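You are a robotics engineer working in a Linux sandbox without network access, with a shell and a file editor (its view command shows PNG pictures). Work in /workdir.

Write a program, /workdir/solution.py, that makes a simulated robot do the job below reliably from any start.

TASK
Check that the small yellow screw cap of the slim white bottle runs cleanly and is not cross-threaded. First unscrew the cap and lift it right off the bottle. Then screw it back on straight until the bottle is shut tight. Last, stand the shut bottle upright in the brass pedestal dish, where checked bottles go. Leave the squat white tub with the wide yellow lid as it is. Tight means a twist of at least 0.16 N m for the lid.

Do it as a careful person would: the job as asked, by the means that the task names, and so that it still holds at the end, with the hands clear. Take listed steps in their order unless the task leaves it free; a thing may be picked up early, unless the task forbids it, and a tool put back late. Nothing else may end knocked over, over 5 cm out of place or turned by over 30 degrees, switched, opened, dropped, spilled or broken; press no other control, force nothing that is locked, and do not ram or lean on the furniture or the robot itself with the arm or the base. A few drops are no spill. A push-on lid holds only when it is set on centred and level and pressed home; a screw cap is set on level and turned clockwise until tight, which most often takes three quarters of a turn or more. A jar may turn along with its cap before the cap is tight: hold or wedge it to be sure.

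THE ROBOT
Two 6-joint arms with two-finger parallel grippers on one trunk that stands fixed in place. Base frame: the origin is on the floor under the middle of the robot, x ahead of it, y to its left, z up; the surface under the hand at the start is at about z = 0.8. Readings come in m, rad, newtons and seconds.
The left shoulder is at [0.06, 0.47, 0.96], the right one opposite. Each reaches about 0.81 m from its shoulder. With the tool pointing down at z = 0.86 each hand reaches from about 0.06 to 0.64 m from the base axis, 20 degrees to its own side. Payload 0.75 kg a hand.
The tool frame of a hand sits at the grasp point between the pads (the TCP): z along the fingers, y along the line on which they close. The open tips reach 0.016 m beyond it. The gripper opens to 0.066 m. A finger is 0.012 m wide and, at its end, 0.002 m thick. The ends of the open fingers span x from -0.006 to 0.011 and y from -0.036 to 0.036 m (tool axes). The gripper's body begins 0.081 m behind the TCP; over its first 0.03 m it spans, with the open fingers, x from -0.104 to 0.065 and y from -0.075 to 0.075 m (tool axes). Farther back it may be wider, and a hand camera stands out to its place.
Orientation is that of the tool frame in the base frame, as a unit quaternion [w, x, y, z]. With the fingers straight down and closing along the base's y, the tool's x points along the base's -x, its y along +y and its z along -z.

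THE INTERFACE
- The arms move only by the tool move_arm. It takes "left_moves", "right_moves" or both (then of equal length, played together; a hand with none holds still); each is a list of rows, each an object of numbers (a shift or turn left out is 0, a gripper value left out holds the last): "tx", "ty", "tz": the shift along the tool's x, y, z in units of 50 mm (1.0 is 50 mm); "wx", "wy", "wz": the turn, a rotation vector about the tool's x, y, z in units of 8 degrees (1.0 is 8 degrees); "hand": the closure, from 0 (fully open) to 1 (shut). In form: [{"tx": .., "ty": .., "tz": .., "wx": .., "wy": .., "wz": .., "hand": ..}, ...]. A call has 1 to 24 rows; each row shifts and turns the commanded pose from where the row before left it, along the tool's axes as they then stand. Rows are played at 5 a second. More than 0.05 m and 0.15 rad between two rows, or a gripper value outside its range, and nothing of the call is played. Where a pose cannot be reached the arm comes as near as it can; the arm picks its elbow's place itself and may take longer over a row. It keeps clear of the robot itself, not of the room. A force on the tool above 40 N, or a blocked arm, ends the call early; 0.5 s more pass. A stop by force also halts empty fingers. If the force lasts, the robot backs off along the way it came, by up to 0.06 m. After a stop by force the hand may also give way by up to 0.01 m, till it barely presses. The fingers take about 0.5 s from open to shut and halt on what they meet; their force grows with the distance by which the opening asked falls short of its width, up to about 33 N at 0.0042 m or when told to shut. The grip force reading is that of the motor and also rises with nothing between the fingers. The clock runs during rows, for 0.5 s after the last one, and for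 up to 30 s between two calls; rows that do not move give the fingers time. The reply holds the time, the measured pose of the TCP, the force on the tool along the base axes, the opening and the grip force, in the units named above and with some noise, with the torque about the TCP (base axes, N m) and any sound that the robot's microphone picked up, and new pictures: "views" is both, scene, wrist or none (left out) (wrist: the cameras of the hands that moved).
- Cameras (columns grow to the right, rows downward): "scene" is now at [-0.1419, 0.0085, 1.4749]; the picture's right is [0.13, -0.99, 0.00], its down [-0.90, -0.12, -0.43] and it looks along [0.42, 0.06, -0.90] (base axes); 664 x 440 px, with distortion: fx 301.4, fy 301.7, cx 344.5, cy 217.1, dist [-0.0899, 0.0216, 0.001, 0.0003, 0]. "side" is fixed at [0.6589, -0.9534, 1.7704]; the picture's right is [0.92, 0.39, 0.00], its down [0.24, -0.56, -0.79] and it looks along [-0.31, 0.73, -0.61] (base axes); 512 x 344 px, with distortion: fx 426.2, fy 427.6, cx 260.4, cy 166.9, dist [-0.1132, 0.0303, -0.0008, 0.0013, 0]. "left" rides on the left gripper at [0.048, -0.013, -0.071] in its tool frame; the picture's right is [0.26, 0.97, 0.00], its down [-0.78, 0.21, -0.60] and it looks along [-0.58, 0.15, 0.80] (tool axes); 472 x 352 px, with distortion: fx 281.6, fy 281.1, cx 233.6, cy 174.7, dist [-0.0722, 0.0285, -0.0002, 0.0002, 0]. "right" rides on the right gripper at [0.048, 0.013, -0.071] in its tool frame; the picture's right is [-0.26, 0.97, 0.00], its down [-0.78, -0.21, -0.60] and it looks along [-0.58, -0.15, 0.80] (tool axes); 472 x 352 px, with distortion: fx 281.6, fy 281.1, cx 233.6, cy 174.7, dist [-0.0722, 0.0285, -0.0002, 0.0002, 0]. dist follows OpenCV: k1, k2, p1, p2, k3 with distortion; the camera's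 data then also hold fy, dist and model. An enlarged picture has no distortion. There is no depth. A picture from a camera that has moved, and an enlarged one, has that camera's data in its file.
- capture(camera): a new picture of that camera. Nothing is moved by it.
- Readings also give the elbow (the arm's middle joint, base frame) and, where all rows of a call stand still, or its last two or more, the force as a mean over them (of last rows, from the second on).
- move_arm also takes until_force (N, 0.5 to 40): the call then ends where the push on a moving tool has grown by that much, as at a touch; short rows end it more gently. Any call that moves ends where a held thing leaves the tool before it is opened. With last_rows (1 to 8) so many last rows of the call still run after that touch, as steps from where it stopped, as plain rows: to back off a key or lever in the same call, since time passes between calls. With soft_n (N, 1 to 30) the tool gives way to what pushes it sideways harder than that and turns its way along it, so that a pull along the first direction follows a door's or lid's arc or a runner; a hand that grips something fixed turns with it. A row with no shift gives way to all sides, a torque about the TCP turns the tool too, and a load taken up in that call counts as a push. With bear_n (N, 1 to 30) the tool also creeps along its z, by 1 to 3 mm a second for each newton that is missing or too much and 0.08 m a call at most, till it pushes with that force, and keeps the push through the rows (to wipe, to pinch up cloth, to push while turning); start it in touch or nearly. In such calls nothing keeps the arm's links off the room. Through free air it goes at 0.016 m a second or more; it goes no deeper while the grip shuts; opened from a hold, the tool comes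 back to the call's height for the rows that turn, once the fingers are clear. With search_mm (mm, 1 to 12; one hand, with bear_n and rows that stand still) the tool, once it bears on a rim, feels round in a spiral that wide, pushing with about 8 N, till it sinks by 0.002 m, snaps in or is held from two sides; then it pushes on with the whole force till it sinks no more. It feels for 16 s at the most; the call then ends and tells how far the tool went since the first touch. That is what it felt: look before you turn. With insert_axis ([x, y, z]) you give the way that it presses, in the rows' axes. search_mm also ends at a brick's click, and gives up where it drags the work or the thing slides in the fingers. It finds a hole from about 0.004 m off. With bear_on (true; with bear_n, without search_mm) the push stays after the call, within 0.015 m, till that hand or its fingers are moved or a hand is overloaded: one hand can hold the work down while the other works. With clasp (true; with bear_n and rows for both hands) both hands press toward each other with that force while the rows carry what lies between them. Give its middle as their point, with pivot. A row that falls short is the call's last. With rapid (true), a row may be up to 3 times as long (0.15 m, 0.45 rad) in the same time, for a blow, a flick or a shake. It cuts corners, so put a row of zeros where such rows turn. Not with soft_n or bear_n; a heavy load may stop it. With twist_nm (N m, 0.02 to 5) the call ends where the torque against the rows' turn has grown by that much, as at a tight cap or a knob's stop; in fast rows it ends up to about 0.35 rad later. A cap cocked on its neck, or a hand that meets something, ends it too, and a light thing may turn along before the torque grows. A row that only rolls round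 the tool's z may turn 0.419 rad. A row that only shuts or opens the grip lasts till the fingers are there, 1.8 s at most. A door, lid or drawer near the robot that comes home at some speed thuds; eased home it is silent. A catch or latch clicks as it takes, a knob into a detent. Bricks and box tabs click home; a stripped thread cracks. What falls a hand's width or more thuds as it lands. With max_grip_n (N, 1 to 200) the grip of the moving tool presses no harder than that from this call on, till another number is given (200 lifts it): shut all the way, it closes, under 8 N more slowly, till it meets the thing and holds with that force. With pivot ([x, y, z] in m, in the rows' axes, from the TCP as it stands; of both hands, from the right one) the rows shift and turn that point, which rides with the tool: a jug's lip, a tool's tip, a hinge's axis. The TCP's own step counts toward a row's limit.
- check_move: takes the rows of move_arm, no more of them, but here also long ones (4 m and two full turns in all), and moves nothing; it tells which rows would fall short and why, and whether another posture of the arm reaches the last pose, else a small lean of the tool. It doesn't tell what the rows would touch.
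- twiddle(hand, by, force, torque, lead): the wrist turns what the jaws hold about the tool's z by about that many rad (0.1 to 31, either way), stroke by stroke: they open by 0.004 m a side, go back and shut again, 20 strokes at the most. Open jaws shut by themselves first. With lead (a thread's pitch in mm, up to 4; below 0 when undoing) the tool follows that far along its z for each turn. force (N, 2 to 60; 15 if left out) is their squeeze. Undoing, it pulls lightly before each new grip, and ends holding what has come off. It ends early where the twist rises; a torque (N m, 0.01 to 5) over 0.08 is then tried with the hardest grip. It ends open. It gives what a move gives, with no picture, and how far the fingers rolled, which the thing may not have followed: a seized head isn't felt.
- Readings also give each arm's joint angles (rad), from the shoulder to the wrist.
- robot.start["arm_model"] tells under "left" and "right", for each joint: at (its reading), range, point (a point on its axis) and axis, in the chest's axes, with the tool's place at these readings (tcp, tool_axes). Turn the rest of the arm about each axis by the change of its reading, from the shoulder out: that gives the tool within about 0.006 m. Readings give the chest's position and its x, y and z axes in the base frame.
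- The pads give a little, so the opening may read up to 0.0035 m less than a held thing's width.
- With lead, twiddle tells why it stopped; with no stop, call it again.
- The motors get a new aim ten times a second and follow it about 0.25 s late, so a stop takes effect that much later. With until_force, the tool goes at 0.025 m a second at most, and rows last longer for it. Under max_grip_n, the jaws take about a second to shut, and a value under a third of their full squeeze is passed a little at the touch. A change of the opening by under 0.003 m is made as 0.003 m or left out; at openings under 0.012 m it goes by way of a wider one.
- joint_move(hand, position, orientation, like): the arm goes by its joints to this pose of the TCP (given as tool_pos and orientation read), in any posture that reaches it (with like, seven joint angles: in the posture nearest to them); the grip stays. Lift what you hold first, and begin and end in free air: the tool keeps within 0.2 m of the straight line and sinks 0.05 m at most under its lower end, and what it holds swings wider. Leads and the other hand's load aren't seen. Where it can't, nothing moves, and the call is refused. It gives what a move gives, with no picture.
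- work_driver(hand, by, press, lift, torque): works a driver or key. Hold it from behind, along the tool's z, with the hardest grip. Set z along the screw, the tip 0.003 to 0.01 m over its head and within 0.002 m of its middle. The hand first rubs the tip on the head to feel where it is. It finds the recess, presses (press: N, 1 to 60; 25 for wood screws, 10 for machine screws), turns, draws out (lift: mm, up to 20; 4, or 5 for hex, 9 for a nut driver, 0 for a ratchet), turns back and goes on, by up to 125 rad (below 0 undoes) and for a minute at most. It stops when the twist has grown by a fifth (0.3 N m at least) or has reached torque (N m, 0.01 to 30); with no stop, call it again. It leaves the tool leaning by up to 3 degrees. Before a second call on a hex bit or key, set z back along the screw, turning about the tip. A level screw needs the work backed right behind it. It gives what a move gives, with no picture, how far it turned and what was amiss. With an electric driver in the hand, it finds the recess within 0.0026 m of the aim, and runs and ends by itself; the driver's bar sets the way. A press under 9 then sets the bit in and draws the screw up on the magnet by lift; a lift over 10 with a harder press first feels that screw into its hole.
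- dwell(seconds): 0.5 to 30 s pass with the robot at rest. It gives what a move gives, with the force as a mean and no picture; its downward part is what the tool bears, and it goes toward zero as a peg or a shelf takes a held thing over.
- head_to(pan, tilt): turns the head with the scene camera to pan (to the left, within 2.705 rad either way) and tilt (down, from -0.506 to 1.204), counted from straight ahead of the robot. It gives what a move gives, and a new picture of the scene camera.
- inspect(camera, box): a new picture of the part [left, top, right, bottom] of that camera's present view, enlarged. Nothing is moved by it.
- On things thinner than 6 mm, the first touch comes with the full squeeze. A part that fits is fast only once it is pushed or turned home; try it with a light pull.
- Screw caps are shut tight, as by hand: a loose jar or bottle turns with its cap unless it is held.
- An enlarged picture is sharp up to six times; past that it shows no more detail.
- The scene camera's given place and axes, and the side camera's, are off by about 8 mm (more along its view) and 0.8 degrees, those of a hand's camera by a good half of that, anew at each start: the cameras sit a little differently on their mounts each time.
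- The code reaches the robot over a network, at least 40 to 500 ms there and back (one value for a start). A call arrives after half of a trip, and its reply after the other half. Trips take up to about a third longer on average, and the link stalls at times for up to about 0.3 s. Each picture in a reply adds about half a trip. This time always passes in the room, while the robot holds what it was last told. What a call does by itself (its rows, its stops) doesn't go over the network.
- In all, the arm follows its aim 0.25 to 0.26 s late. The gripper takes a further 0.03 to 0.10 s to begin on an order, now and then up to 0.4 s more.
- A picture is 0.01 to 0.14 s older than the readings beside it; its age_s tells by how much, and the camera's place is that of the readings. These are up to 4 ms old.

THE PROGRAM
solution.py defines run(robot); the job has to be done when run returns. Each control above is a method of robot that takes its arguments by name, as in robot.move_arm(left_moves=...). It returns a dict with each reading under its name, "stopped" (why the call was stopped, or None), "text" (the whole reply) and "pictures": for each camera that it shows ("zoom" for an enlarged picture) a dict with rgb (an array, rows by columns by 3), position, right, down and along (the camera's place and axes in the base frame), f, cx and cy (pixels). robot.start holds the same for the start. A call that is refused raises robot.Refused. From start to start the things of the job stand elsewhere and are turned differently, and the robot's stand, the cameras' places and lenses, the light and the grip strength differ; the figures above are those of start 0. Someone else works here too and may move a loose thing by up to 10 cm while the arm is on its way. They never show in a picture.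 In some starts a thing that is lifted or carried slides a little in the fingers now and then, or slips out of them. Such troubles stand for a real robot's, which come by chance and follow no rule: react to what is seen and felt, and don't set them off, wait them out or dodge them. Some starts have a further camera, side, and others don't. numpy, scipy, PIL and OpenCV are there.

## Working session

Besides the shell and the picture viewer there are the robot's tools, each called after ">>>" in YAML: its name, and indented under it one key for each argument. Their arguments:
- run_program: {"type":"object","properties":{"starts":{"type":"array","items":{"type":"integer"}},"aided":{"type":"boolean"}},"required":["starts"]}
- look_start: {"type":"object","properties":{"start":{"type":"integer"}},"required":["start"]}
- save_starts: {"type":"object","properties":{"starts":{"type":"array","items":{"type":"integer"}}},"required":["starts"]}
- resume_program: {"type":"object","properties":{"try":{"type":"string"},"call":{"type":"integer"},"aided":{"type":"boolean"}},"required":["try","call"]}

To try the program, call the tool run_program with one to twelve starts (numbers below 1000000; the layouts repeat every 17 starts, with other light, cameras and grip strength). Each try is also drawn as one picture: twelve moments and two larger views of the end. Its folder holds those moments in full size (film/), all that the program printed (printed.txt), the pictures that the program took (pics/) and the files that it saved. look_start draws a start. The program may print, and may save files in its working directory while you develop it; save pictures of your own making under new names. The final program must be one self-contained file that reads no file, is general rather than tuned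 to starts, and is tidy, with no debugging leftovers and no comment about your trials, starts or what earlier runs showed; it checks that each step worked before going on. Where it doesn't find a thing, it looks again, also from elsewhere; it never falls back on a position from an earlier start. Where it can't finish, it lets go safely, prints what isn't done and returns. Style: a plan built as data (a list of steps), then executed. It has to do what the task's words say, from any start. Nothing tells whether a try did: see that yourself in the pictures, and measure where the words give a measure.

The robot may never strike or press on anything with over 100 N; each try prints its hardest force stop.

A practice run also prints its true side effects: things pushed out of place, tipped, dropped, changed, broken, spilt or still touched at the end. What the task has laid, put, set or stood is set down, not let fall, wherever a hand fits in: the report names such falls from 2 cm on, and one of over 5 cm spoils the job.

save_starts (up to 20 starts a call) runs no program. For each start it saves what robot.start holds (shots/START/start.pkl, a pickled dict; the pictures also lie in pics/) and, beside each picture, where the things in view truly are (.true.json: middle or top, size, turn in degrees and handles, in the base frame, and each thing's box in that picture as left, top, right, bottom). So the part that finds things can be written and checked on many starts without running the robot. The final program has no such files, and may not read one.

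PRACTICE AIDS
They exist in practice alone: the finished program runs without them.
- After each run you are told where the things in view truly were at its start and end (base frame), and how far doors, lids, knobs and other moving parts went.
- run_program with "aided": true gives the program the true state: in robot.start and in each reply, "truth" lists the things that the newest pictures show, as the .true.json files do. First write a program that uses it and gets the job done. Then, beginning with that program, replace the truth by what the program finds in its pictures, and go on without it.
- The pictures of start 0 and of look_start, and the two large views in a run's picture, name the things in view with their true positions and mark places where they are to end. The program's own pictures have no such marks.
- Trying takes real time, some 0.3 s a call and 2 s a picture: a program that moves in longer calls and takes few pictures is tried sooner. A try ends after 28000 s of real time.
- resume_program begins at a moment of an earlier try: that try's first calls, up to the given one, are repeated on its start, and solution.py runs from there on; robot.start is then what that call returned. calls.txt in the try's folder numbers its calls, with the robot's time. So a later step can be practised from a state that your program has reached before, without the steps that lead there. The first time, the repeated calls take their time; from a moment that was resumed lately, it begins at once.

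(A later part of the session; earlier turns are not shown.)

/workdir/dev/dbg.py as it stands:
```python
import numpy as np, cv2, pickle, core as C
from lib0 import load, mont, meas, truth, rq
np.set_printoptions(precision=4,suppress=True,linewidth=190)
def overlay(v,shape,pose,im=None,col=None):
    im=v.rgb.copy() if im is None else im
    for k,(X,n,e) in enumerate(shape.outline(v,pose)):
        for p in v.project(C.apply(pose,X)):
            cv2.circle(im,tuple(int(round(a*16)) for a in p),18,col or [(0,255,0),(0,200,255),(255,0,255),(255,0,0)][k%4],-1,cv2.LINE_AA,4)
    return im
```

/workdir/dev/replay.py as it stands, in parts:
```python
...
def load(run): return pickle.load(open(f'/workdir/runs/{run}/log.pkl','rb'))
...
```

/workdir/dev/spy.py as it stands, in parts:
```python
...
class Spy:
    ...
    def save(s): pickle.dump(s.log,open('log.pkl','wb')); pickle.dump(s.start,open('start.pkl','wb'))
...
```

```bash
cd /workdir/dev; cat p5_job.py
```

```text
# ---------------------------------------------------------------- the job

ROLL_END, LEAD = 2.8, 0.003 / (2 * np.pi)
SNUG, FIRM, TIGHT = 0.07, 0.18, 0.25
PROBES = [(0, 0)] * 2 + [(radius * np.cos(angle), radius * np.sin(angle))
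                         for radius, count in ((0.0008, 5), (0.0017, 9))
                         for angle in np.arange(count) * 4 * np.pi / count]
SET_DOWN = np.append([0.022, 0.014], np.arange(0.011, -0.02, -0.002))


class Job:
    """The steps of the job and what they hand on to each other."""

    def __init__(self, robot):
        self.rig = Rig(robot)
        self.head = Head(self.rig)
        self.arms = {hand: Arm(self.rig, hand) for hand in HANDS}
        self.front = None           # the bench's front edge
        self.lean = UP              # the axis of the bottle as it stands
        self.holder = None          # the arm that has the bottle
        self.grip = None            # how it has it
        self.in_hand = None         # the bottle's pose in that arm's tool frame
        self.sag = None             # by how much that arm reads heights too high
        self.capper = None          # the arm that works the cap
        self.axis = None            # the foot of the bottle as that arm reads it
        self.shut_height = None     # the height of that foot, seen with the cap tight
        self.on_neck = None         # that arm's pose with the cap's rim on the neck
        self.bottle_up = self.cap_up = False

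    @property
    def bottle(self):
        return self.head.places[THE_BOTTLE]

    @property
    def seat(self):
        return self.head.places[THE_DISH] + DISH_SEAT * UP

    @property
    def obstacles(self):
        return {thing: self.head.places[thing] for thing in (THE_DISH, THE_TUB)}

    @property
    def held(self):
        """The pose of the bottle in the holding hand."""
        return self.holder.true_pose @ self.in_hand

    def get_ready(self):
        for arm in self.arms.values():
            arm.rise_to(1.1)
        for arm in self.arms.values():
            arm.park()
            arm.calibrate()

    def look_round(self):
        self.head.survey()
        self.front = bench_front(self.head.wide, min(place[0] for place in self.head.places.values()))

    # -- handling the bottle

    def grasp(self, arm, grip):
        """Take the bottle from the side, looking at it afresh from each stop on the way in."""
        bottle = frame(swing(UP, self.lean), self.bottle)
        *stops, last = approach(grip)
        for stop, (half, within, tilt) in zip(stops, ((0.13, 0.04, 0.06), (0.085, 0.01, 0.025), (0.085, 0.005, 0.015))):
            arm.reach(stance(arm.hand, foot_of(bottle, grip.height), *stop, arm.skew))
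            first = stop is stops[0]
            if first and self.head.moved(THINGS):
                raise Changed("something on the bench has been moved")
            seen = find_bottle(arm.look(apply(bottle, 0.07 * UP), half), bottle, within, tilt)
            if seen is not None and norm(seen[:3, 3] - bottle[:3, 3]) < within * 1.5 + 0.012:
                bottle = arm.plumb(seen, self.lean)
            elif first or self.head.moved([THE_BOTTLE]):
                raise Changed("the bottle is not where it stood")
            self.head.correct((bottle[:3, 3] - self.bottle) * LEVEL)
        arm.reach(stance(arm.hand, foot_of(bottle, grip.height), *last, arm.skew), within=0.002, stride=0.01)
        self.holder, self.grip, self.sag = arm, grip, bottle[2, 3] - self.bottle[2]
        self.close_on(bottle)

    def close_on(self, bottle):
        """Shut the holding hand gently on the bottle that stands between its fingers, then hard."""
        arm = self.holder
        arm.grip(0, force=8)
        arm.move(arm.resting(0.15))
        arm.grip(0)
        if abs(arm.width - self.grip.width) > 0.004:
            raise Changed("the fingers did not close on the bottle")
        self.in_hand = np.linalg.inv(arm.true_pose) @ bottle
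        self.sight_bottle()

    def sight_bottle(self):
        """See how the bottle now sits between the fingers; tells whether it was seen."""
        arm = self.holder
        if arm.width < self.grip.width - 0.006:
            raise Changed("the bottle has slipped out of the hand")
        view = arm.look(apply(self.held, 0.07 * UP), 0.085)
        seen, (body, _, _) = fit(view, BOTTLE, self.held, arm.pose[:3, 3], 0.005, (0.07, 0.07, 1e-4), (48, 12))
        if body > 0.45:
            self.in_hand = np.linalg.inv(arm.true_pose) @ seen
        return body > 0.45

    def upright_at(self, place, height):
        """The holding hand's pose that has the bottle upright with its foot at that place and height."""
        arm = self.holder
        true_axes = swing(self.held[:3, 2], UP) @ arm.true_pose[:3, :3]
        axes = arm.skew.T @ true_axes
        spin = about_z(bearing(arm.hand, place) + self.grip.veer - np.arctan2(axes[1, 2], axes[0, 2]))
        return frame(spin @ axes, np.append(place[:2], height + self.sag) - spin @ true_axes @ self.in_hand[:3, 3])

    def carry_to(self, place, height, stride=0.02):
        self.bottle_up = True
        self.holder.reach(self.upright_at(place, height), stride=stride, tries=2)
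        self.sight_bottle()

    def set_down(self, place):
        """Lower the held bottle until something bears it."""
        self.carry_to(place, place[2] + 0.03, stride=0.012)
        if not self.holder.descend(self.upright_at(place, place[2]), SET_DOWN):
            raise Changed("nothing bears the bottle where it should stand")
        self.holder.move(self.holder.resting(0.15))
        self.head.places[THE_BOTTLE] = np.append(self.held[:2, 3], place[2])
        self.bottle_up, self.lean = False, UP

    def carrier(self, foot, target):
        return best_carrier(pick_costs(foot, self.obstacles), target, self.obstacles)

    def pick_up(self, target):
        cost, hand, grip = self.carrier(self.bottle, target)
        if cost == np.inf:
            raise Changed("no hand can take the bottle where it has to go")
        self.grasp(self.arms[hand], grip)
        self.carry_to(self.held[:3, 3], CRUISE, stride=0.012)

    def make_room(self, cost_at):
        """Stand the bottle elsewhere if that makes what comes next much easier."""
        picks = pick_costs(self.bottle, self.obstacles)
        place = cheapest(free_places(self.bottle, self.obstacles, self.front),
                         lambda place: best_carrier(picks, place, self.obstacles)[0], cost_at,
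                         limit=cost_at(self.bottle) - MOVING_COST)
        if place is not None:
            self.pick_up(place)
            if self.head.moved([THE_DISH, THE_TUB]):
                raise Changed("something on the bench has been moved")
            self.carry_to(place, CRUISE)
            self.set_down(place)
            self.let_go()
            self.look_round()

    def hold_bottle(self):
        self.make_room(lambda place: best_roles(place, self.obstacles)[0]
                       + min(self.carrier(place, self.seat)[0], MOVING_COST + 2))
        cost, holder, grip, capper = best_roles(self.bottle, self.obstacles)
        if cost == np.inf:
            raise Changed("the hands cannot both get at the bottle")
        self.capper = self.arms[capper]
        self.grasp(self.arms[holder], grip)

    def lift_bottle(self):
        self.make_room(lambda place: self.carrier(place, self.seat)[0])
        self.pick_up(self.seat)

    def sight_dish(self):
        """Look at the dish again, and let the head camera learn its offset from the bottle in the hand."""
        self.head.spot(THE_DISH)
        foot = self.held[:3, 3] - self.sag * UP
        seen = self.head.see(THE_BOTTLE, foot)
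        if seen is not None and norm(seen[:3, 3] - foot) < 0.025:
            self.head.correct((foot - seen[:3, 3]) * LEVEL)
        if awkwardness(self.holder.hand, self.seat, delivery(self.grip, self.seat), self.obstacles) == np.inf:
            raise Changed("the hand that has the bottle cannot get at the dish")

    def bring_to_dish(self):
        self.head.spot(THE_DISH)
        for height in (CRUISE, self.seat[2] + 0.025):
            for _ in range(4):
                aimed_at = self.seat
                self.carry_to(aimed_at, height)
                self.sight_dish()
                if norm(self.seat - aimed_at) < 0.012:
                    break
            else:
                raise Changed("the dish does not keep its place")

    def stand_in_dish(self):
        """The bowl slopes, so a bottle that is set off its middle leans toward the middle once it is let go."""
        arm, middle = self.holder, self.seat
        for allowed in np.radians([3, 3, 4, 5, 7]):
            self.set_down(middle)
            arm.grip(OPEN)
            arm.play([{}] * 3)
            if not self.sight_bottle() or angle_between(self.held[:3, 2], UP) < allowed:
                return
            bottle = self.held
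            middle = np.append(apply(bottle, 0.04 * UP)[:2], middle[2])
            arm.reach(shifted(arm.pose, (apply(bottle, self.grip.height * UP) - arm.pose[:3, 3]) * LEVEL), within=0.002)
            self.close_on(bottle)
        raise Changed("the bottle does not stand straight in the dish")

    def check_dish(self):
        self.head.survey([THE_DISH])
        seen = self.head.see(THE_BOTTLE, self.seat)
        if seen is None or norm(seen[:3, 3] - self.seat) > 0.02:
            raise Changed("the bottle is not seen standing in the dish")
        if angle_between(seen[:3, 2], UP) > np.radians(7):
            self.lean = seen[:3, 2]
            raise Changed("the bottle leans in the dish")

    # -- handling the cap

    @property
    def roll(self):
        """How far the cap hand's wrist is turned clockwise from its middle."""
        return self.capper.joints[5] * MIRROR[self.capper.hand]

    def above(self, height, roll):
        """The cap hand's pose on the bottle's axis."""
        return stance(self.capper.hand, self.axis, 0, height, DOWN, 0, self.capper.skew) @ frame(about_z(roll))

    def take_cap(self, roll, heights):
        """Line the cap hand up with the bottle, looking from each height on the way down, and grip the cap."""
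        arm = self.capper
        half_way = frame(about_z((roll - self.roll) / 2))
        for _ in range(2):
            arm.move(arm.aim @ half_way)
        for height in heights:
            arm.reach(self.above(height, roll), within=0.0015, stride=0.01, tries=2)
            view = arm.look(self.axis + 0.1 * UP, 0.03 + (height - 0.09) / 2)
            seen = find_bottle(view, frame(origin=self.axis), 0.03, 0.05)
            if seen is None:
                raise Changed("the cap hand does not see the bottle")
            self.axis = foot_of(arm.plumb(seen), CAP_MIDDLE)
        arm.reach(self.above(CAP_GRIP, roll), within=0.0008, stride=0.006)
        arm.move(arm.resting())
        arm.grip(0)
        if abs(arm.width - CAP_WIDTH) > 0.003:
            raise Changed("the fingers did not close on the cap")

    def regrip(self, roll):
        self.capper.move(self.capper.resting())
        self.capper.grip(0.042)
        self.take_cap(roll, [CAP_GRIP + 0.004])

    def spin(self, angle, share=0.5, rise=0.0):
        """Turn the cap clockwise by an angle, following its thread and leaning up or down by share and rise."""
        arm = self.capper
        arm.move(shifted(arm.resting(share) @ frame(about_z(angle)), (rise - LEAD * angle) * UP))

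    def grip_cap(self):
        arm = self.capper
        self.axis = np.append(self.held[:2, 3], BENCH)
        arm.grip(0.046)
        arm.move(shifted(self.above(CAP_LOOK + 0.04, 0), -0.06 * heading(bearing(arm.hand, self.axis))), stride=0.03)
        self.take_cap(ROLL_END, [CAP_LOOK, 0.165, 0.145])
        self.shut_height = self.axis[2]

    def unscrew(self):
        """Break the cap loose, then turn on with a light upward pull until it rises faster than its thread."""
        arm = self.capper
        for _ in range(6):
            self.spin(-0.5)
        for _ in range(4):
            self.regrip(ROLL_END)
            start = arm.pose[2, 3] - self.holder.pose[2, 3]
            while self.roll > 0.2 - ROLL_END:
                self.spin(-min(0.5, self.roll + ROLL_END), share=1, rise=0.0015)
            if arm.pose[2, 3] - self.holder.pose[2, 3] - start > 0.005:
                return
        raise Failed("the cap does not come loose")

    def sight_neck(self):
        """Find the cap hand's pose that would set the cap level on the middle of the neck."""
        arm = self.capper
        tool = arm.true_pose
        view = arm.look((tool[:3, 3] + self.axis + 0.115 * UP) / 2, 0.055)
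        guess = frame(swing(UP, -tool[:3, 2]), tool[:3, 3] + CAP_GRIP * tool[:3, 2])
        cap, (cap_share,) = fit(view, CAP, guess, apply(guess, CAP.middle), 0.004, (0.06, 0.06, 1e-4), (40, 10))
        bottle, (body, mouth) = fit(view, OPEN_BOTTLE, frame(origin=self.axis), self.axis + NECK_TOP * UP, 0.003,
                                    (0.015, 0.015, 1e-4))
        if arm.width < CAP_WIDTH - 0.007 or cap_share < 0.4:
            raise Failed("the cap is no longer in the hand")
        if body < 0.35 or mouth < 0.35:
            raise Failed("the open neck is not to be seen")
        self.axis, rim = foot_of(bottle, NECK_TOP), apply(cap, CAP_RIM * UP)
        change = np.append(self.axis + NECK_TOP * UP - rim, turn_of(swing(cap[:3, 2], UP)))
        self.on_neck = nudged(arm.pose, change, rim)

    def lift_cap(self):
        arm = self.capper
        self.axis[2], self.cap_up = self.shut_height, True
        for height in (0.155, 0.195):
            arm.reach(frame(arm.pose[:3, :3], np.append(arm.pose[:2, 3], self.axis[2] + height)), stride=0.005, tries=1)
        self.sight_neck()
        if arm.pose[2, 3] - self.on_neck[2, 3] < 0.025:
            raise Failed("the cap is not clear of the bottle")

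    def seat_cap(self):
        """Lower the cap gently, again and again about the middle of the neck, until it goes over its rim."""
        arm = self.capper
        for count, offset in enumerate(PROBES * 2):
            if count % 4 == 0:
                arm.reach(shifted(self.on_neck, 0.02 * UP), within=0.002, stride=0.01, tries=2)
                self.sight_neck()
            if not arm.descend(shifted(self.on_neck, (*offset, 0)), (0.015, 0.009, 0.006, 0.0035, 0.0015, -0.0045)):
                break
        else:
            raise Failed("the cap does not go over the neck")
        self.cap_up = False
        for _ in range(8):
            before = arm.pose[2, 3]
            arm.move(shifted(arm.resting(0), -0.004 * UP), rest=2)
            if before - arm.pose[2, 3] < 0.0005:
                break
        if self.on_neck[2, 3] - arm.pose[2, 3] < 0.008:
            raise Changed("the cap does not go down to its thread")

    def tighten(self):
        """Turn the cap home in short strokes; the twist is counted from what it takes to turn it freely."""
        arm = self.capper
        if angle_between(arm.true_pose[:3, 2], -UP) > np.radians(4):
            self.regrip(-ROLL_END)
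        twists, excess, turned = [0.06] * 3, [0], 0
        while min(excess[-2:]) < TIGHT and min(excess[-12:]) < FIRM:
            if turned > 20:
                raise Changed("the cap turns but does not get tight")
            if self.roll > ROLL_END - 0.05:
                self.regrip(-ROLL_END / 2)
            before = self.roll
            self.spin(0.18 if excess[-1] < SNUG else 0.07, share=0, rise=-0.002)
            turned += self.roll - before
            twists.append(arm.twist)
            excess.append(arm.twist - np.median(twists))
        if turned < 2.5:
            raise Changed("the cap binds before it is down")

    # -- letting go

    def let_go(self):
        """Put down what is held in the air, open the hands, draw them back and park them."""
        if self.cap_up and self.capper.width > CAP_WIDTH - 0.007:
            self.lay_cap_down()
        if self.bottle_up and self.holder.width > self.grip.width - 0.006:
            self.stand_bottle_down()
        self.bottle_up = self.cap_up = False
        for arm in sorted(self.arms.values(), key=lambda arm: arm is self.holder):
            if not arm.parked:
                arm.move(arm.resting())
                arm.grip(OPEN)
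                arm.reach(shifted(arm.pose, 0.008 * UP - 0.045 * arm.true_pose[:3, 2]), stride=0.01, tries=1)
                arm.park()

    def nearest_place(self, arm, stops, obstacles):
        place = cheapest(free_places(arm.pose[:3, 3], obstacles, self.front),
                         lambda place: awkwardness(arm.hand, place, stops(place), obstacles))
        if place is None:
            raise Failed("there is no free place within reach")
        return place

    def stand_bottle_down(self):
        self.carry_to(self.held[:3, 3], CRUISE)
        self.head.moved([THE_DISH, THE_TUB])
        place = self.nearest_place(self.holder, lambda place: delivery(self.grip, place), self.obstacles)
        self.carry_to(place, CRUISE)
        self.set_down(place)

    def lay_cap_down(self):
        arm = self.capper
        obstacles = {**self.obstacles, THE_BOTTLE._replace(radius=0.1): self.bottle}
        place = self.nearest_place(arm, lambda place: [(0, height, DOWN, 0) for height in (0.015, CAP_LOOK)], obstacles)
        for goal in (self.axis + CAP_LOOK * UP, place + CAP_LOOK * UP, place + 0.05 * UP):
            arm.reach(frame(arm.pose[:3, :3], goal))
        arm.descend(frame(arm.pose[:3, :3], place + 0.02 * UP), SET_DOWN)


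Step = namedtuple("Step", "name action back")
PLAN = [  # back: how many steps before this one the work begins again when things have changed
    Step("get the hands and their cameras ready", Job.get_ready, 0),
    Step("find the bottle, the dish and the tub", Job.look_round, 0),
    Step("take hold of the bottle", Job.hold_bottle, 1),
    Step("grip the cap", Job.grip_cap, 2),
    Step("unscrew the cap", Job.unscrew, 3),
    Step("lift the cap right off", Job.lift_cap, 4),
    Step("set the cap back on straight", Job.seat_cap, 5),
    Step("screw the cap tight", Job.tighten, 6),
    Step("let go of the shut bottle", Job.let_go, 0),
    Step("look at the bench again", Job.look_round, 0),
    Step("pick the bottle up", Job.lift_bottle, 1),
    Step("bring it over the dish", Job.bring_to_dish, 2),
    Step("stand it upright in the dish", Job.stand_in_dish, 3),
    Step("take the hands clear", Job.let_go, 0),
    Step("check that it stands there", Job.check_dish, 5),
]
RETRIES = 10


def run(robot):
    job = Job(robot)
    index, retries = 0, 0
    try:
        while index < len(PLAN):
            step = PLAN[index]
            try:
                step.action(job)
                index += 1
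            except Changed as change:
                retries += 1
                if retries > RETRIES:
                    raise
                print(f"Could not {step.name}: {change}. Trying again.")
                index -= step.back
                job.let_go()
    except Failed as failure:
        print(f"Stopped: {failure}. Not done: " + "; ".join(step.name for step in PLAN[index:]) + ".")
        try:
            job.let_go()
        except Failed as trouble:
            print(f"The hands are not clear: {trouble}.")
        return
    print("Done: the cap was off, is back on tight, and the bottle stands in the dish.")
```

```bash
cd /workdir/dev; cat devrun.py spy.py fits.py; ls /workdir/runs | tail -20
```

```text
"""dev only: runs core with tracing"""
import core as C, numpy as np, functools, traceback
from spy import *
import replay
def mm(v): return np.round(np.array(v)*1e3,1)
def deg(v): return np.round(np.degrees(v),1)
def install(S):
    def wrap(owner,name,after=None,before=None):
        f=getattr(owner,name)
        @functools.wraps(f)
        def g(*a,**k):
            if before: before(*a,**k)
            r=f(*a,**k)
            if after: after(r,*a,**k)
            return r
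        setattr(owner,name,g); return g
    def afit(r,view,shape,guess,*a,**k):
        nm=[n for n in dir(C) if getattr(C,n) is shape]
        S.log[-1].setdefault('fits',[]).append((nm and nm[0],view.pose.copy(),guess,r[0],r[1]))
        if nm: P('      fit',len(S.log),S.log[-1]['kw'].get('camera'),nm[0],'d',mm(C.apply(r[0],shape.middle)-C.apply(guess,shape.middle)),'at',mm(r[0][:3,3]),'tilt',deg(r[0][:2,2]),np.round(r[1],2))
    def tru():
        b,c,d=(S.T.get(k) for k in('bottle','lid','dish'))
        if not(b and c and d): return ''
        ax=np.array(c['centre'])-b['centre']; ax/=C.norm(ax)
        return 'true foot-seat %s tilt %s dish %s'%(mm(np.array(b['centre'])-.0665*ax-d['centre']-[0,0,.022]),b['tilt'],mm(d['centre']))
    wrap(C,'fit',afit)
    wrap(C,'find_mount',lambda r,v,w:P('  mount',None if r is None else mm((r-v.pose)[:3,3])))
    wrap(C,'cheapest',lambda r,*a,**k:P('  place',r))
    wrap(C,'bench_front',lambda r,*a,**k:P('  front',round(r,3)))
    wrap(C.Arm,'reach',lambda r,arm,goal,*a,**k:S.st(arm,'  reach '+str(mm(arm.pose[:3,3]-goal[:3,3]))))
    wrap(C.Arm,'grip',lambda r,arm,w,*a,**k:S.st(arm,'  grip F%.0f'%arm.reading('grasp_force')) if w==0 and not k else None)
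    wrap(C.Arm,'plumb',lambda r,arm,*a:P('  plumb',mm(r[:3,3]),'skew',deg(C.turn_of(arm.skew))))
    wrap(C.Arm,'descend',lambda r,arm,g,h:S.st(arm,f'  descend {r} {mm(arm.pose[:3,3]-g[:3,3])}'))
    wrap(C.Arm,'park',lambda r,arm:S.st(arm,'  parked'))
    wrap(C.Head,'spot',lambda r,h,t:P('  spot',t.name,r,h.places.get(t),'offset',mm(h.offset)))
    wrap(C.Job,'grasp',before=lambda j,arm,p:P('GRASP',arm.hand,round(np.degrees(p.pitch)),round(np.degrees(p.veer)),p.height))
    wrap(C.Job,'spin',lambda r,j,*a,**k:S.st(j.capper,'    spin'))
    wrap(C.Job,'sight_neck',lambda r,j:P('  neck',mm(j.on_neck[:3,3])))
    wrap(C.Job,'sight_bottle',lambda r,j:P('  held',r,'w%.0f'%(j.holder.width*1e3),mm(j.held[:3,3]-j.sag*C.UP),'tilt',deg(j.held[:2,2]),'grip at',mm(-C.apply(np.linalg.inv(j.in_hand),[0,0,0])[2]),tru()))
    wrap(C.Job,'sight_dish',lambda r,j:P('  foot-seat',mm(j.held[:3,3]-j.sag*C.UP-j.seat),tru()))
    def step(s):
        def act(j): P('STEP',len(S.log),s.name,'t%.0f'%S.last['time']); s.action(j)
        return s._replace(action=act)
    C.PLAN[:]=[step(s) for s in C.PLAN]
    return tru
def run(robot,prefix=None,exp=None):
    S=Spy(robot,prefix,exp is not None); tru=install(S)
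    C.print=lambda *a:(P('PRINT',*a),print(*a))
    jobs=[]; init=C.Job.__init__
    def ini(j,r): jobs.append(j); init(j,r)
    C.Job.__init__=ini
    try:
        try: C.run(S)
        except Takeover:
            for l,aim in replay.aims(S.log): pass
            for h in aim: jobs[0].arms[h].aim=aim[h]
            exp(jobs[0],S)
        P('END',tru())
    except Exception: P(traceback.format_exc()); raise
    finally: S.save()
"""dev only: wraps robot, logs every call; can serve the first calls from an earlier log"""
import numpy as np, pickle, time, glob
np.set_printoptions(precision=4,suppress=True,linewidth=200)
_f=None; MUTE=[False]
def P(*a):
    global _f
    if MUTE[0]: return
    if _f is None: _f=open('out.txt','w')
    print(' '.join(map(str,a)).replace('[ ','[').replace('  ',' ') if not str(a[0]).startswith('Trace') else a[0],file=_f,flush=True)
def truth(r,name):
    for t in r.get('truth') or []:
        if name in t['name'] and 'centre' in t and (name!='lid' or t['size'][0]<.04) and not t['name'].startswith('goal') and (name!='bottle' or 'micellar' in t['name']): return t
class Takeover(BaseException): pass
class Spy:
    def __init__(s,robot,prefix=None,takeover=False):
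        s._r=robot; s.start=robot.start; s.Refused=robot.Refused; s.log=[]; s.tag=''; s.T={}; s.prefix=[]; s.takeover=takeover
        if prefix:
            d=glob.glob(f'/workdir/runs/{prefix[0]}*')[0]
            s.prefix=pickle.load(open(d+'/log.pkl','rb'))[:prefix[1]]
            try: s.start=pickle.load(open(d+'/start.pkl','rb'))
            except OSError: s.start=pickle.load(open('/workdir/shots/%s/start.pkl'%d.split('start')[1],'rb'))
            MUTE[0]=True
        s.last=s.start; s._t(s.start)
    def _t(s,r):
        for n in ('bottle','lid','dish'):
            t=truth(r,n)
            if t: s.T[n]=t
    def __getattr__(s,name):
        def g(**kw):
            n=len(s.log)
            if n<len(s.prefix):
                assert s.prefix[n]['call']==name,(n,name,s.prefix[n]['call'])
                r=s.prefix[n]['r']
                if n==len(s.prefix)-1:
                    MUTE[0]=False
                    if 'left_tool_pos' in r and 'left_tool_pos' in s._r.start: r=dict(s._r.start,text=r['text'],stopped=r['stopped'])
            else:
                if s.takeover: s.takeover=False; raise Takeover()
                r=getattr(s._r,name)(**kw)
            s._t(r)
            if 'left_tool_pos' in r: s.last=r
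            s.log.append(dict(call=name,kw=kw,tag=s.tag,r=r,last={k:v for k,v in s.last.items() if k!='pictures'},T=dict(s.T)))
            x=[l for l in r['text'].split('\n') if l and not any(l.startswith(k) for k in('left_','right_','time','chest','head','left joints','right joints'))]
            if x and name not in('inspect','capture'): P('     >>',len(s.log),name,x)
            return r
        return g
    def save(s): pickle.dump(s.log,open('log.pkl','wb')); pickle.dump(s.start,open('start.pkl','wb'))
    def st(s,arm,tag=''):
        m=lambda v:'(%s)'%' '.join('%g'%round(a*1e3,1) for a in v)
        f=lambda t: t and '%s y%d t%d'%(m(t['centre']),t['yaw'],t['tilt'])
        P(len(s.log),tag,arm.hand[0],'t%.0f'%s.last['time'],'p',m(arm.pose[:3,3]),'dp',m(arm.pose[:3,3]-arm.aim[:3,3]),'q6 %.2f'%arm.joints[5],'tw %.2f'%arm.twist,'w%.1f'%(arm.width*1e3),'B',f(s.T.get('bottle')),'C',f(s.T.get('lid')))
"""python3 fits.py RUN calls cols height : pictures with best fit overlays"""
import sys; sys.path.insert(0,'/workdir/dev')
from dbg import *
run,tags,cols,h=sys.argv[1],sys.argv[2].split(','),int(sys.argv[3]),int(sys.argv[4])
import glob
run=glob.glob(f'/workdir/runs/{run}*')[0].split('/')[-1]
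log=load(run); ims=[];names=[]
for t in tags:
    l=log[int(t)-1]
    for p in l['r']['pictures'].values():
        im=p['rgb'].copy(); best={}
        for nm,pose,guess,res,sh in l.get('fits',[]):
            if nm and (nm not in best or sh.sum()>best[nm][0]): best[nm]=(sh.sum(),pose,res)
        if len(sys.argv)<6:
            for nm,(_,pose,res) in best.items(): overlay(C.View(p,pose),getattr(C,nm),res,im)
        ims.append(im); names.append(f"{t} {l['kw'].get('camera')}")
mont(ims,cols,h,names=names)
013_start0
014_start0
015_start0
016_start0
017_start0
017_start10
017_start2
017_start6
018_start1
018_start11
018_start12
018_start13
018_start14
018_start3
018_start4
018_start5
018_start6
018_start7
018_start8
018_start9
```

```bash
cd /workdir/dev; for s in 3 14; do echo == $s; grep -n 'PRINT\|STEP' /workdir/runs/018_start$s/out.txt | cut -c1-150; done
```

```text
== 3
1:STEP 0 get the hands and their cameras ready t0
10:STEP 14 find the bottle, the dish and the tub t16
20:STEP 21 take hold of the bottle t18
50:STEP 40 grip the cap t54
68:STEP 55 unscrew the cap t84
93:STEP 85 lift the cap right off t140
99:STEP 88 set the cap back on straight t146
105:PRINT Could not set the cap back on straight: the cap does not go down to its thread. Trying again.
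110:STEP 109 find the bottle, the dish and the tub t184
120:STEP 113 take hold of the bottle t185
150:STEP 131 grip the cap t217
168:STEP 146 unscrew the cap t247
193:STEP 175 lift the cap right off t301
199:STEP 178 set the cap back on straight t307
205:STEP 190 screw the cap tight t326
221:PRINT Could not screw the cap tight: the cap binds before it is down. Trying again.
226:STEP 215 find the bottle, the dish and the tub t365
236:STEP 219 take hold of the bottle t366
266:STEP 237 grip the cap t398
284:STEP 251 unscrew the cap t426
309:STEP 279 lift the cap right off t478
315:STEP 282 set the cap back on straight t483
321:STEP 293 screw the cap tight t501
353:STEP 324 let go of the shut bottle t540
358:STEP 334 look at the bench again t560
368:STEP 338 pick the bottle up t562
399:PRINT Could not pick the bottle up: the left arm was stopped in row 10 (left hand): the held thing left the tool; the commanded pose is now the me
402:STEP 361 look at the bench again t605
412:STEP 365 pick the bottle up t606
443:PRINT Could not pick the bottle up: the left arm was stopped in row 12 (left hand): the held thing left the tool; the commanded pose is now the me
446:STEP 390 look at the bench again t654
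456:STEP 394 pick the bottle up t655
489:STEP 414 bring it over the dish t692
510:STEP 423 stand it upright in the dish t702
537:STEP 482 take the hands clear t790
539:PRINT Could not take the hands clear: the left arm was out of reach. Trying again.
542:STEP 490 take the hands clear t804
543:STEP 490 check that it stands there t804
549:PRINT Done: the cap was off, is back on tight, and the bottle stands in the dish.
== 14
1:STEP 0 get the hands and their cameras ready t0
10:STEP 16 find the bottle, the dish and the tub t11
20:STEP 23 take hold of the bottle t12
117:STEP 103 grip the cap t99
135:STEP 119 unscrew the cap t124
160:STEP 149 lift the cap right off t172
166:STEP 152 set the cap back on straight t177
175:PRINT Could not set the cap back on straight: the cap does not go down to its thread. Trying again.
180:STEP 191 find the bottle, the dish and the tub t232
190:STEP 195 take hold of the bottle t233
224:STEP 218 grip the cap t260
242:STEP 231 unscrew the cap t281
247:PRINT Could not unscrew the cap: the right arm was stopped in row 4 (right hand): the held thing left the tool; the commanded pose is now the meas
252:STEP 245 find the bottle, the dish and the tub t304
262:STEP 249 take hold of the bottle t306
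296:STEP 273 grip the cap t334
314:STEP 286 unscrew the cap t354
319:PRINT Could not unscrew the cap: the right arm was stopped in row 4 (right hand): the held thing left the tool; the commanded pose is now the meas
324:STEP 300 find the bottle, the dish and the tub t378
334:STEP 304 take hold of the bottle t379
368:STEP 328 grip the cap t408
386:STEP 345 unscrew the cap t436
411:STEP 374 lift the cap right off t483
417:STEP 377 set the cap back on straight t488
423:STEP 390 screw the cap tight t504
457:STEP 423 let go of the shut bottle t537
462:STEP 433 look at the bench again t554
472:STEP 437 pick the bottle up t556
494:PRINT Could not pick the bottle up: the left arm was out of reach. Trying again.
497:PRINT Stopped: the left arm was out of reach. Not done: look at the bench again; pick the bottle up; bring it over the dish; stand it upright in t
500:PRINT The hands are not clear: the left arm was out of reach.
```

```bash
cd /workdir/dev; sed -n '50,105p;193,221p' /workdir/runs/018_start3/out.txt | cut -c1-200
```

```text
STEP 40 grip the cap t54
46  reach [0.3 0.5 -2.6] r t70 p (442.4 -144 1012.4) dp (0.8 2.8 -23.3) q6 2.81 tw -0.06 w46.1 B (444 -145 866) y-134 t0 C (444 -145 927) y-134 t0
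   fit 47 right BOTTLE d [-1.4 2.3 -0.2] at [435.9 -137.8 800.5] tilt [1.8 -2.4] [0.87 0.  0.99]
   fit 47 right BOTTLE d [-0.5  4.9 -23.3] at [436. -137.8 800.6] tilt [1.8 -2.4] [0.88 0.  0.99]
   fit 47 right BOTTLE d [-4.  3.8 0.4] at [436. -137.8 800.5] tilt [1.8 -2.4] [0.88 0.  0.99]
 plumb [442.6 -146.8 800.4] skew [-2.4 -1.8 -0. ]
49  reach [0.2 -0.4 -3.6] r t76 p (442.8 -147.2 961.8) dp (-0.6 -0.4 -4.5) q6 2.77 tw -0.03 w46.1 B (444 -145 866) y-134 t0 C (444 -145 927) y-134 t0
   fit 50 right BOTTLE d [0.2 1. 1. ] at [442.5 -146.7 801.7] tilt [0.3 0.1] [0.8 0.  0.99]
   fit 50 right BOTTLE d [-5.5 -6.2 7.8] at [442.5 -146.7 801.7] tilt [0.3 0.1] [0.8 0.  0.99]
   fit 50 right BOTTLE d [0.3 0.2 1.3] at [442.5 -146.7 801.7] tilt [0.3 0.1] [0.8 0.  0.99]
 plumb [443.4 -146.5 801.7] skew [-2.4 -2. -0. ]
51  reach [-0.  0.2 -0.7] r t78 p (443.4 -146.3 946) dp (-0.2 -0.9 -2.2) q6 2.77 tw -0.01 w46.1 B (444 -145 866) y-134 t0 C (444 -145 927) y-134 t0
   fit 52 right BOTTLE d [-0.2 -0.4 0.6] at [443.7 -146.7 802. ] tilt [-0.1 -0. ] [0.84 0.  1. ]
   fit 52 right BOTTLE d [1.3 1.2 -2.4] at [444.3 -145.9 814.4] tilt [-0.9 -0.8] [0.6 0.  0.35]
   fit 52 right BOTTLE d [0.2 -0.2 0.3] at [443.7 -146.7 802. ] tilt [-0.1 -0. ] [0.84 0.  1. ]
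 plumb [443.4 -146.8 802. ] skew [-2.4 -1.9 -0. ]
53  reach [0.1 -0.2 -0.6] r t81 p (443.5 -147 934.4) dp (-0.3 -1.2 -2.1) q6 2.77 tw -0.01 w46.1 B (444 -145 866) y-134 t0 C (444 -145 927) y-134 t0
55  grip F33 r t84 p (443.7 -146.9 934.1) dp (-1.7 -1.4 -13.4) q6 2.77 tw 0.01 w26.4 B (444 -145 867) y-134 t0 C (444 -145 928) y-134 t0
STEP 55 unscrew the cap t84
56   spin r t86 p (443.7 -146.8 934.3) dp (-1.9 -1.4 -13.2) q6 2.28 tw -0.06 w26.4 B (444 -145 866) y-134 t0 C (444 -145 928) y-106 t0
57   spin r t88 p (443.5 -146.8 934.6) dp (-2.1 -1.5 -13.1) q6 1.79 tw -0.06 w26.4 B (444 -145 866) y-134 t0 C (444 -145 928) y-78 t0
58   spin r t89 p (443.4 -146.9 934.9) dp (-1.9 -1.6 -13) q6 1.29 tw -0.11 w26.4 B (444 -145 866) y-134 t0 C (444 -145 928) y-50 t0
59   spin r t92 p (442.7 -147.1 935.7) dp (-2.5 -1.7 -12.5) q6 0.80 tw -0.08 w26.4 B (443 -146 867) y-134 t0 C (443 -146 929) y-21 t0
60   spin r t93 p (442.4 -147.4 936) dp (-2.1 -1.8 -13) q6 0.31 tw -0.07 w26.4 B (443 -146 867) y-134 t0 C (443 -146 929) y7 t0
61   spin r t95 p (442.2 -147.9 936.2) dp (-2 -2 -13.1) q6 -0.18 tw -0.09 w26.4 B (443 -146 867) y-134 t0 C (443 -146 929) y35 t0
67  reach [-0.2 -0. -0.3] r t108 p (443.2 -146.8 938.7) dp (-1.2 -1.8 -22.8) q6 2.77 tw -0.02 w42.4 B (443 -146 867) y-134 t0 C (443 -146 929) y35 t0
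   fit 68 right BOTTLE d [0. 0.6 0. ] at [442.2 -147.4 803.3] tilt [0. -0.2] [0.65 0.  0.92]
   fit 68 right BOTTLE d [-2.1 -4.3 17. ] at [441.5 -150.9 802.8] tilt [0.2 1.4] [0.59 0.  0.86]
   fit 68 right BOTTLE d [-1.1 -0.8 1.4] at [442.2 -147.4 803.3] tilt [0. -0.2] [0.62 0.  0.92]
 plumb [442.3 -147.9 803.3] skew [-2.6 -1.9 -0. ]
72  reach [0.8 0.1 1.3] r t116 p (443.1 -147.8 937.6) dp (-2.3 -1.4 -4) q6 2.77 tw -0.02 w42.4 B (443 -146 867) y-134 t0 C (443 -146 929) y35 t0
74  grip F33 r t120 p (442.3 -148.5 937.7) dp (-2.6 -2.1 -13) q6 2.77 tw -0.03 w26.1 B (443 -146 867) y-134 t0 C (443 -146 929) y35 t0
75   spin r t121 p (442.3 -148.6 938) dp (-1.9 -1.6 -24) q6 2.27 tw -0.02 w25.9 B (443 -146 867) y-134 t0 C (443 -147 930) y63 t0
76   spin r t123 p (441.7 -149 938.6) dp (-2.5 -1.9 -23.7) q6 1.78 tw -0.07 w25.9 B (442 -147 867) y-134 t0 C (442 -147 930) y91 t0
77   spin r t125 p (441.2 -149.4 939.3) dp (-2.3 -1.9 -23.6) q6 1.28 tw -0.06 w25.9 B (441 -148 867) y-134 t0 C (441 -148 931) y120 t0
78   spin r t127 p (441 -149.6 941.9) dp (-2 -1.6 -21.6) q6 0.79 tw -0.05 w25.9 B (442 -147 867) y-134 t0 C (441 -148 934) y148 t0
79   spin r t129 p (440.9 -149.8 943.2) dp (-1.8 -1.6 -22.9) q6 0.30 tw -0.04 w25.9 B (442 -147 867) y-134 t0 C (441 -148 935) y176 t1
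80   spin r t131 p (441 -149.8 944.8) dp (-1.6 -1.3 -22.6) q6 -0.20 tw -0.05 w25.9 B (442 -147 867) y-134 t0 C (441 -148 936) y-155 t1
81   spin r t133 p (440.9 -149.8 946) dp (-1.7 -1.3 -23) q6 -0.69 tw -0.07 w25.9 B (442 -147 867) y-134 t0 C (441 -149 938) y-127 t1
82   spin r t135 p (441 -149.6 946.7) dp (-1.5 -1.1 -23.5) q6 -1.19 tw -0.03 w25.9 B (442 -147 867) y-134 t0 C (441 -148 938) y-98 t1
83   spin r t136 p (441.5 -149.2 949.5) dp (-1 -0.8 -21.4) q6 -1.69 tw -0.01 w25.9 B (442 -147 867) y-134 t0 C (442 -148 941) y-70 t1
84   spin r t138 p (441 -149.4 950.6) dp (-1.9 -1.3 -23.2) q6 -2.18 tw -0.02 w25.9 B (442 -147 867) y-134 t0 C (441 -148 942) y-42 t1
85   spin r t140 p (440.9 -150.2 953.3) dp (-1.5 -1.9 -21.5) q6 -2.68 tw -0.02 w25.9 B (442 -147 867) y-134 t0 C (441 -148 945) y-13 t1
STEP 85 lift the cap right off t140
86  reach [0.2 0.4 1. ] r t142 p (441.1 -149.8 958) dp (-1.3 -1.6 -23.4) q6 -2.68 tw -0.01 w25.9 B (442 -147 867) y-134 t0 C (442 -148 950) y-13 t1
87  reach [-0.2 0. -1.3] r t146 p (440.9 -149.8 995.7) dp (-0.1 -0.4 -26.3) q6 -2.67 tw -0.01 w25.9 B (442 -147 867) y-134 t0 C (441 -148 987) y-14 t1
   fit 88 right CAP d [1.1 0.1 -0.3] at [434.3 -148.1 862.6] tilt [3.4 -0.7] [1.]
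   fit 88 right OPEN_BOTTLE d [-0.5 -1.5 0.4] at [441.5 -149.6 802.3] tilt [0.3 0.2] [0.92 0.91]
 neck [440.9 -149.  949.9]
STEP 88 set the cap back on straight t146
89  reach [0.3 -0.5 1.3] r t148 p (441.2 -149.5 971.2) dp (0.8 -0.8 -21.4) q6 -2.66 tw 0.02 w25.9 B (442 -147 867) y-134 t0 C (442 -148 963) y-13 t2
   fit 90 right CAP d [0.8 0.1 -0.9] at [444.2 -150.3 837.3] tilt [-0.9 0.4] [1.]
   fit 90 right OPEN_BOTTLE d [-0.  0.1 -0.8] at [442. -149.2 801.5] tilt [0.2 0.1] [0.89 0.66]
 neck [441.4 -148.9 949.8]
96  descend False [-0.1 -0.4 -4.7] r t158 p (441.3 -149.3 945.1) dp (-1.1 -1 -1.9) q6 -2.67 tw -0.03 w25.9 B (442 -147 867) y-134 t0 C (442 -148 933) y-11 t2
PRINT Could not set the cap back on straight: the cap does not go down to its thread. Trying again.
STEP 175 lift the cap right off t301
176  reach [0.8 0.6 0.9] r t303 p (440.1 -148 961) dp (-1 -0.7 -24.4) q6 -2.63 tw -0.02 w26.2 B (442 -148 867) y-133 t1 C (443 -146 957) y84 t1
177  reach [0.5 1.1 1.3] r t307 p (440.6 -146.9 1001.4) dp (0.6 1.3 -25.8) q6 -2.62 tw 0.07 w26.2 B (442 -148 867) y-133 t1 C (444 -145 998) y83 t1
   fit 178 right CAP d [3.3 0.5 4.3] at [439.8 -146.4 872.8] tilt [1.9 -0. ] [0.94]
   fit 178 right OPEN_BOTTLE d [-1.5 -1.8 -2.7] at [441.3 -150.8 802.4] tilt [-0.3 0.1] [0.88 0.92]
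 neck [437.3 -151.  945.4]
STEP 178 set the cap back on straight t307
180  reach [-0.1 0.2 -0.2] r t311 p (437.2 -150.8 965.2) dp (-0.9 1.2 -22.5) q6 -2.62 tw -0.03 w26.2 B (442 -148 867) y-133 t1 C (440 -148 962) y84 t1
   fit 181 right CAP d [2.9 0.6 3.9] at [444.3 -150.2 836.2] tilt [-1.8 0. ] [0.95]
   fit 181 right OPEN_BOTTLE d [1. -0.3 -0.6] at [442. -151.  801.8] tilt [-0.4 0.2] [0.88 0.6 ]
 neck [438.2 -151.1 945.4]
187  descend False [0.5 0. -4.4] r t322 p (438.7 -151.1 941) dp (-0.1 -0.1 -2.7) q6 -2.63 tw 0.03 w26.2 B (442 -148 867) y-133 t1 C (442 -149 937) y84 t1
STEP 190 screw the cap tight t326
191   spin r t328 p (440.1 -149.2 934.1) dp (-1.7 -0.8 -1.6) q6 -2.47 tw 0.07 w26.2 B (443 -147 867) y-133 t0 C (443 -147 930) y74 t0
192   spin r t329 p (440 -148.8 934) dp (-1.7 -0.9 -1.5) q6 -2.29 tw 0.09 w26.2 B (443 -147 867) y-133 t0 C (443 -147 930) y65 t0
193   spin r t330 p (440 -148.1 934.1) dp (-1.6 -0.6 -1.3) q6 -2.12 tw 0.07 w26.2 B (443 -147 867) y-133 t0 C (443 -147 930) y55 t0
194   spin r t331 p (440.3 -147.6 934) dp (-1.3 -0.8 -1.5) q6 -1.95 tw 0.06 w26.2 B (443 -147 867) y-133 t0 C (443 -147 930) y45 t0
195   spin r t333 p (440.6 -147.2 933.7) dp (-1.3 -0.9 -1.7) q6 -1.78 tw 0.11 w26.2 B (443 -147 867) y-133 t0 C (443 -147 930) y35 t0
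196   spin r t334 p (441 -146.8 933.6) dp (-1.2 -0.9 -1.5) q6 -1.60 tw 0.04 w26.2 B (443 -147 867) y-133 t0 C (443 -147 930) y25 t0
197   spin r t335 p (441.3 -146.5 933.7) dp (-1.3 -1 -1.3) q6 -1.42 tw 0.04 w26.2 B (443 -147 867) y-133 t0 C (443 -147 930) y15 t0
198   spin r t337 p (441.6 -146.3 933.6) dp (-1.3 -1.1 -1.5) q6 -1.26 tw 0.03 w26.2 B (443 -147 867) y-133 t0 C (443 -147 930) y5 t0
199   spin r t338 p (442.3 -146.1 933.5) dp (-0.9 -1.1 -1.5) q6 -1.08 tw 0.08 w26.2 B (443 -147 867) y-133 t0 C (443 -147 930) y-5 t0
200   spin r t339 p (442.8 -146 933.4) dp (-1.1 -1.2 -1.5) q6 -0.91 tw 0.05 w26.2 B (443 -147 867) y-133 t0 C (443 -147 929) y-15 t0
201   spin r t341 p (443.3 -146.1 933) dp (-1.1 -1.4 -1.8) q6 -0.73 tw 0.05 w26.2 B (443 -147 867) y-133 t0 C (443 -147 929) y-25 t0
202   spin r t342 p (443.8 -146.1 932.9) dp (-1.1 -1.3 -1.5) q6 -0.56 tw 0.06 w26.2 B (443 -147 867) y-133 t0 C (443 -147 929) y-35 t0
203   spin r t343 p (444 -146 932.7) dp (-1.4 -1.2 -1.6) q6 -0.38 tw 0.04 w26.2 B (443 -147 866) y-133 t0 C (443 -147 929) y-45 t0
204   spin r t345 p (444.8 -146.6 933) dp (-0.8 -1.9 -1.1) q6 -0.29 tw 1.38 w26.2 B (443 -147 867) y-133 t1 C (444 -147 929) y-50 t0
205   spin r t346 p (445 -146.5 933) dp (-1.4 -1.2 -1.5) q6 -0.28 tw 1.04 w26.2 B (443 -146 867) y-133 t1 C (444 -147 929) y-50 t0
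PRINT Could not screw the cap tight: the cap binds before it is down. Trying again.
```

```bash
cd /workdir/dev; grep -n GRASP /workdir/runs/018_start3/out.txt; sed -n '322,353p' /workdir/runs/018_start3/out.txt | cut -c1-170 | awk 'NR%2==1 || NR>22'; ls /workdir/runs/018_start3/ /workdir/runs/018_start3/film; python3 - <<'E'
import pickle,numpy as np
np.set_printoptions(precision=3,suppress=True,linewidth=200)
log=pickle.load(open('/workdir/runs/018_start3/log.pkl','rb'))
for i in (201,202,203,204,205):
    r=log[i]['last']; print(i+1,r['time'],r['right_ft_force'],r['right_moment'],r['left_ft_force'],r['left_moment'],r['left_tool_pos'],r['right_joint angles'],r['left_joint angles'])
E
```

```text
22:GRASP left 15 0 0.064
122:GRASP left 15 0 0.064
238:GRASP left 15 0 0.064
370:GRASP left 30 0 0.064
414:GRASP left 30 0 0.064
458:GRASP left 30 0 0.064
294   spin r t502 p (442.1 -148 936.3) dp (-1.7 -1.2 -1.5) q6 -2.49 tw 0.03 w26.1 B (444 -146 867) y-133 t0 C (444 -146 930) y57 t0
296   spin r t505 p (442.4 -147.8 936.1) dp (-1.4 -1.2 -1.5) q6 -2.14 tw 0.03 w26.1 B (444 -146 867) y-133 t0 C (444 -147 930) y37 t1
298   spin r t507 p (442.3 -147.6 935.8) dp (-1.7 -1.2 -1.6) q6 -1.80 tw 0.07 w26.1 B (444 -146 867) y-133 t0 C (444 -147 930) y18 t1
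300   spin r t510 p (442.7 -147.3 935.6) dp (-1.4 -1.2 -1.5) q6 -1.46 tw 0.07 w26.1 B (444 -146 867) y-133 t0 C (444 -147 930) y-2 t1
302   spin r t512 p (443 -147.3 935.3) dp (-1.5 -1.3 -1.5) q6 -1.12 tw 0.12 w26.1 B (444 -146 867) y-133 t1 C (444 -147 930) y-22 t1
304   spin r t515 p (443.4 -147.2 935.2) dp (-1.6 -1.3 -1.4) q6 -0.78 tw 0.06 w26.1 B (444 -146 867) y-133 t1 C (444 -147 929) y-41 t1
306   spin r t518 p (444 -147.3 935) dp (-1.3 -1.4 -1.5) q6 -0.43 tw 0.06 w26.1 B (444 -146 867) y-133 t0 C (444 -147 929) y-61 t1
308   spin r t520 p (444.7 -147.2 934.5) dp (-1.4 -1.2 -1.9) q6 -0.09 tw 0.11 w26.1 B (444 -146 867) y-133 t0 C (444 -147 929) y-81 t0
310   spin r t523 p (445.5 -147.4 934.2) dp (-1.3 -1.4 -1.6) q6 0.26 tw 0.09 w26.1 B (444 -146 867) y-133 t0 C (444 -146 929) y-101 t1
312   spin r t526 p (445.9 -147.7 933.8) dp (-1.6 -1.5 -1.7) q6 0.59 tw 0.05 w26.1 B (445 -146 867) y-133 t0 C (445 -146 928) y-120 t1
314   spin r t528 p (446.1 -148.1 933.5) dp (-1.5 -1.5 -1.7) q6 0.93 tw 0.08 w26.1 B (445 -146 867) y-133 t0 C (445 -146 928) y-140 t1
316   spin r t531 p (446.2 -148.5 933.5) dp (-1.6 -1.5 -1.7) q6 1.28 tw 0.08 w26.1 B (445 -146 867) y-133 t0 C (445 -146 928) y-159 t1
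317   spin r t532 p (446.1 -148.7 933.4) dp (-1.7 -1.5 -1.6) q6 1.45 tw 0.07 w26.1 B (445 -146 867) y-133 t0 C (445 -146 928) y-169 t1
318   spin r t534 p (445.8 -149 933.1) dp (-1.9 -1.6 -1.8) q6 1.62 tw 0.13 w26.1 B (445 -146 867) y-133 t0 C (445 -146 928) y-179 t1
319   spin r t535 p (445.8 -149 933) dp (-1.6 -1.3 -1.5) q6 1.78 tw 0.29 w26.1 B (445 -146 867) y-133 t0 C (445 -146 928) y172 t1
320   spin r t536 p (445.7 -149 932.9) dp (-1.7 -1.3 -1.6) q6 1.83 tw 0.25 w26.1 B (445 -146 867) y-133 t0 C (445 -146 928) y169 t1
321   spin r t537 p (445.7 -149 932.9) dp (-1.6 -1.3 -1.5) q6 1.88 tw 0.31 w26.1 B (445 -145 867) y-133 t0 C (445 -146 928) y166 t1
322   spin r t538 p (445.4 -149.1 932.9) dp (-1.9 -1.4 -1.5) q6 1.92 tw 0.29 w26.1 B (445 -146 867) y-133 t0 C (445 -146 928) y164 t0
323   spin r t539 p (445.4 -149.1 932.8) dp (-1.6 -1.3 -1.6) q6 1.96 tw 0.42 w26.1 B (445 -146 867) y-133 t0 C (445 -146 928) y161 t0
324   spin r t540 p (445.5 -148.9 932.7) dp (-1.5 -1.1 -1.6) q6 2.01 tw 0.36 w26.1 B (445 -145 866) y-133 t0 C (445 -146 928) y159 t0
STEP 324 let go of the shut bottle t540
/workdir/runs/018_start3/:
calls.txt
film
film.png
log.pkl
out.txt
pics
printed.txt
solution.py
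start.pkl

/workdir/runs/018_start3/film:
00_0s.png
01_21s.png
02_71s.png
03_107s.png
04_150s.png
05_232s.png
06_323s.png
07_476s.png
08_557s.png
09_606s.png
10_727s.png
11_806s.png
202 342.1 [-8.8, -8.9, 3.2] [-0.01, -0.07, 0.06] [1.1, -1.5, 2.0] [-0.15, 0.21, -0.04] [0.4409, -0.1446, 0.866] [0.675, 0.539, 0.0, 1.215, 0.065, 1.379, -0.557] [1.018, 0.949, 0.0, 1.182, 0.031, -0.25, -0.063]
203 343.4 [-9.7, -8.4, 4.4] [-0.1, -0.03, 0.04] [0.9, -1.3, 2.9] [-0.11, 0.24, -0.02] [0.4409, -0.1445, 0.866] [0.677, 0.539, 0.0, 1.215, 0.061, 1.379, -0.382] [1.018, 0.949, 0.0, 1.182, 0.031, -0.25, -0.063]
204 344.7 [-5.7, -10.5, 4.6] [1.48, 0.29, 1.36] [0.6, 2.1, 0.9] [-1.93, -0.1, -1.27] [0.4413, -0.1442, 0.8658] [0.675, 0.539, 0.0, 1.213, 0.061, 1.377, -0.29] [1.018, 0.949, 0.0, 1.182, 0.033, -0.25, -0.04]
205 345.8 [-14.3, -15.2, 0.3] [1.38, -0.28, 0.99] [1.3, 2.2, 2.1] [-1.35, 0.24, -1.11] [0.4414, -0.1444, 0.8656] [0.675, 0.541, 0.0, 1.213, 0.061, 1.377, -0.283] [1.018, 0.949, 0.0, 1.182, 0.035, -0.251, -0.037]
206 346.9 [-4.4, -3.7, -2.9] [0.4, -0.46, 0.1] [1.0, 0.7, 2.6] [-0.44, 0.32, -0.12] [0.4418, -0.1442, 0.8656] [0.674, 0.541, 0.0, 1.213, 0.063, 1.377, -0.286] [1.018, 0.949, 0.0, 1.182, 0.035, -0.251, -0.044]
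```

```bash
cd /workdir/runs/018_start3/film; python3 -c "
from PIL import Image
ims=[Image.open(f) for f in ['03_107s.png','06_323s.png','07_476s.png','04_150s.png']]
print(ims[0].size)
w,h=ims[0].size
m=Image.new('RGB',(2*w,2*h))
for i,im in enumerate(ims): m.paste(im,((i%2)*w,(i//2)*h))
m.save('/tmp/a.png')"
```

```text
(640, 400)
```

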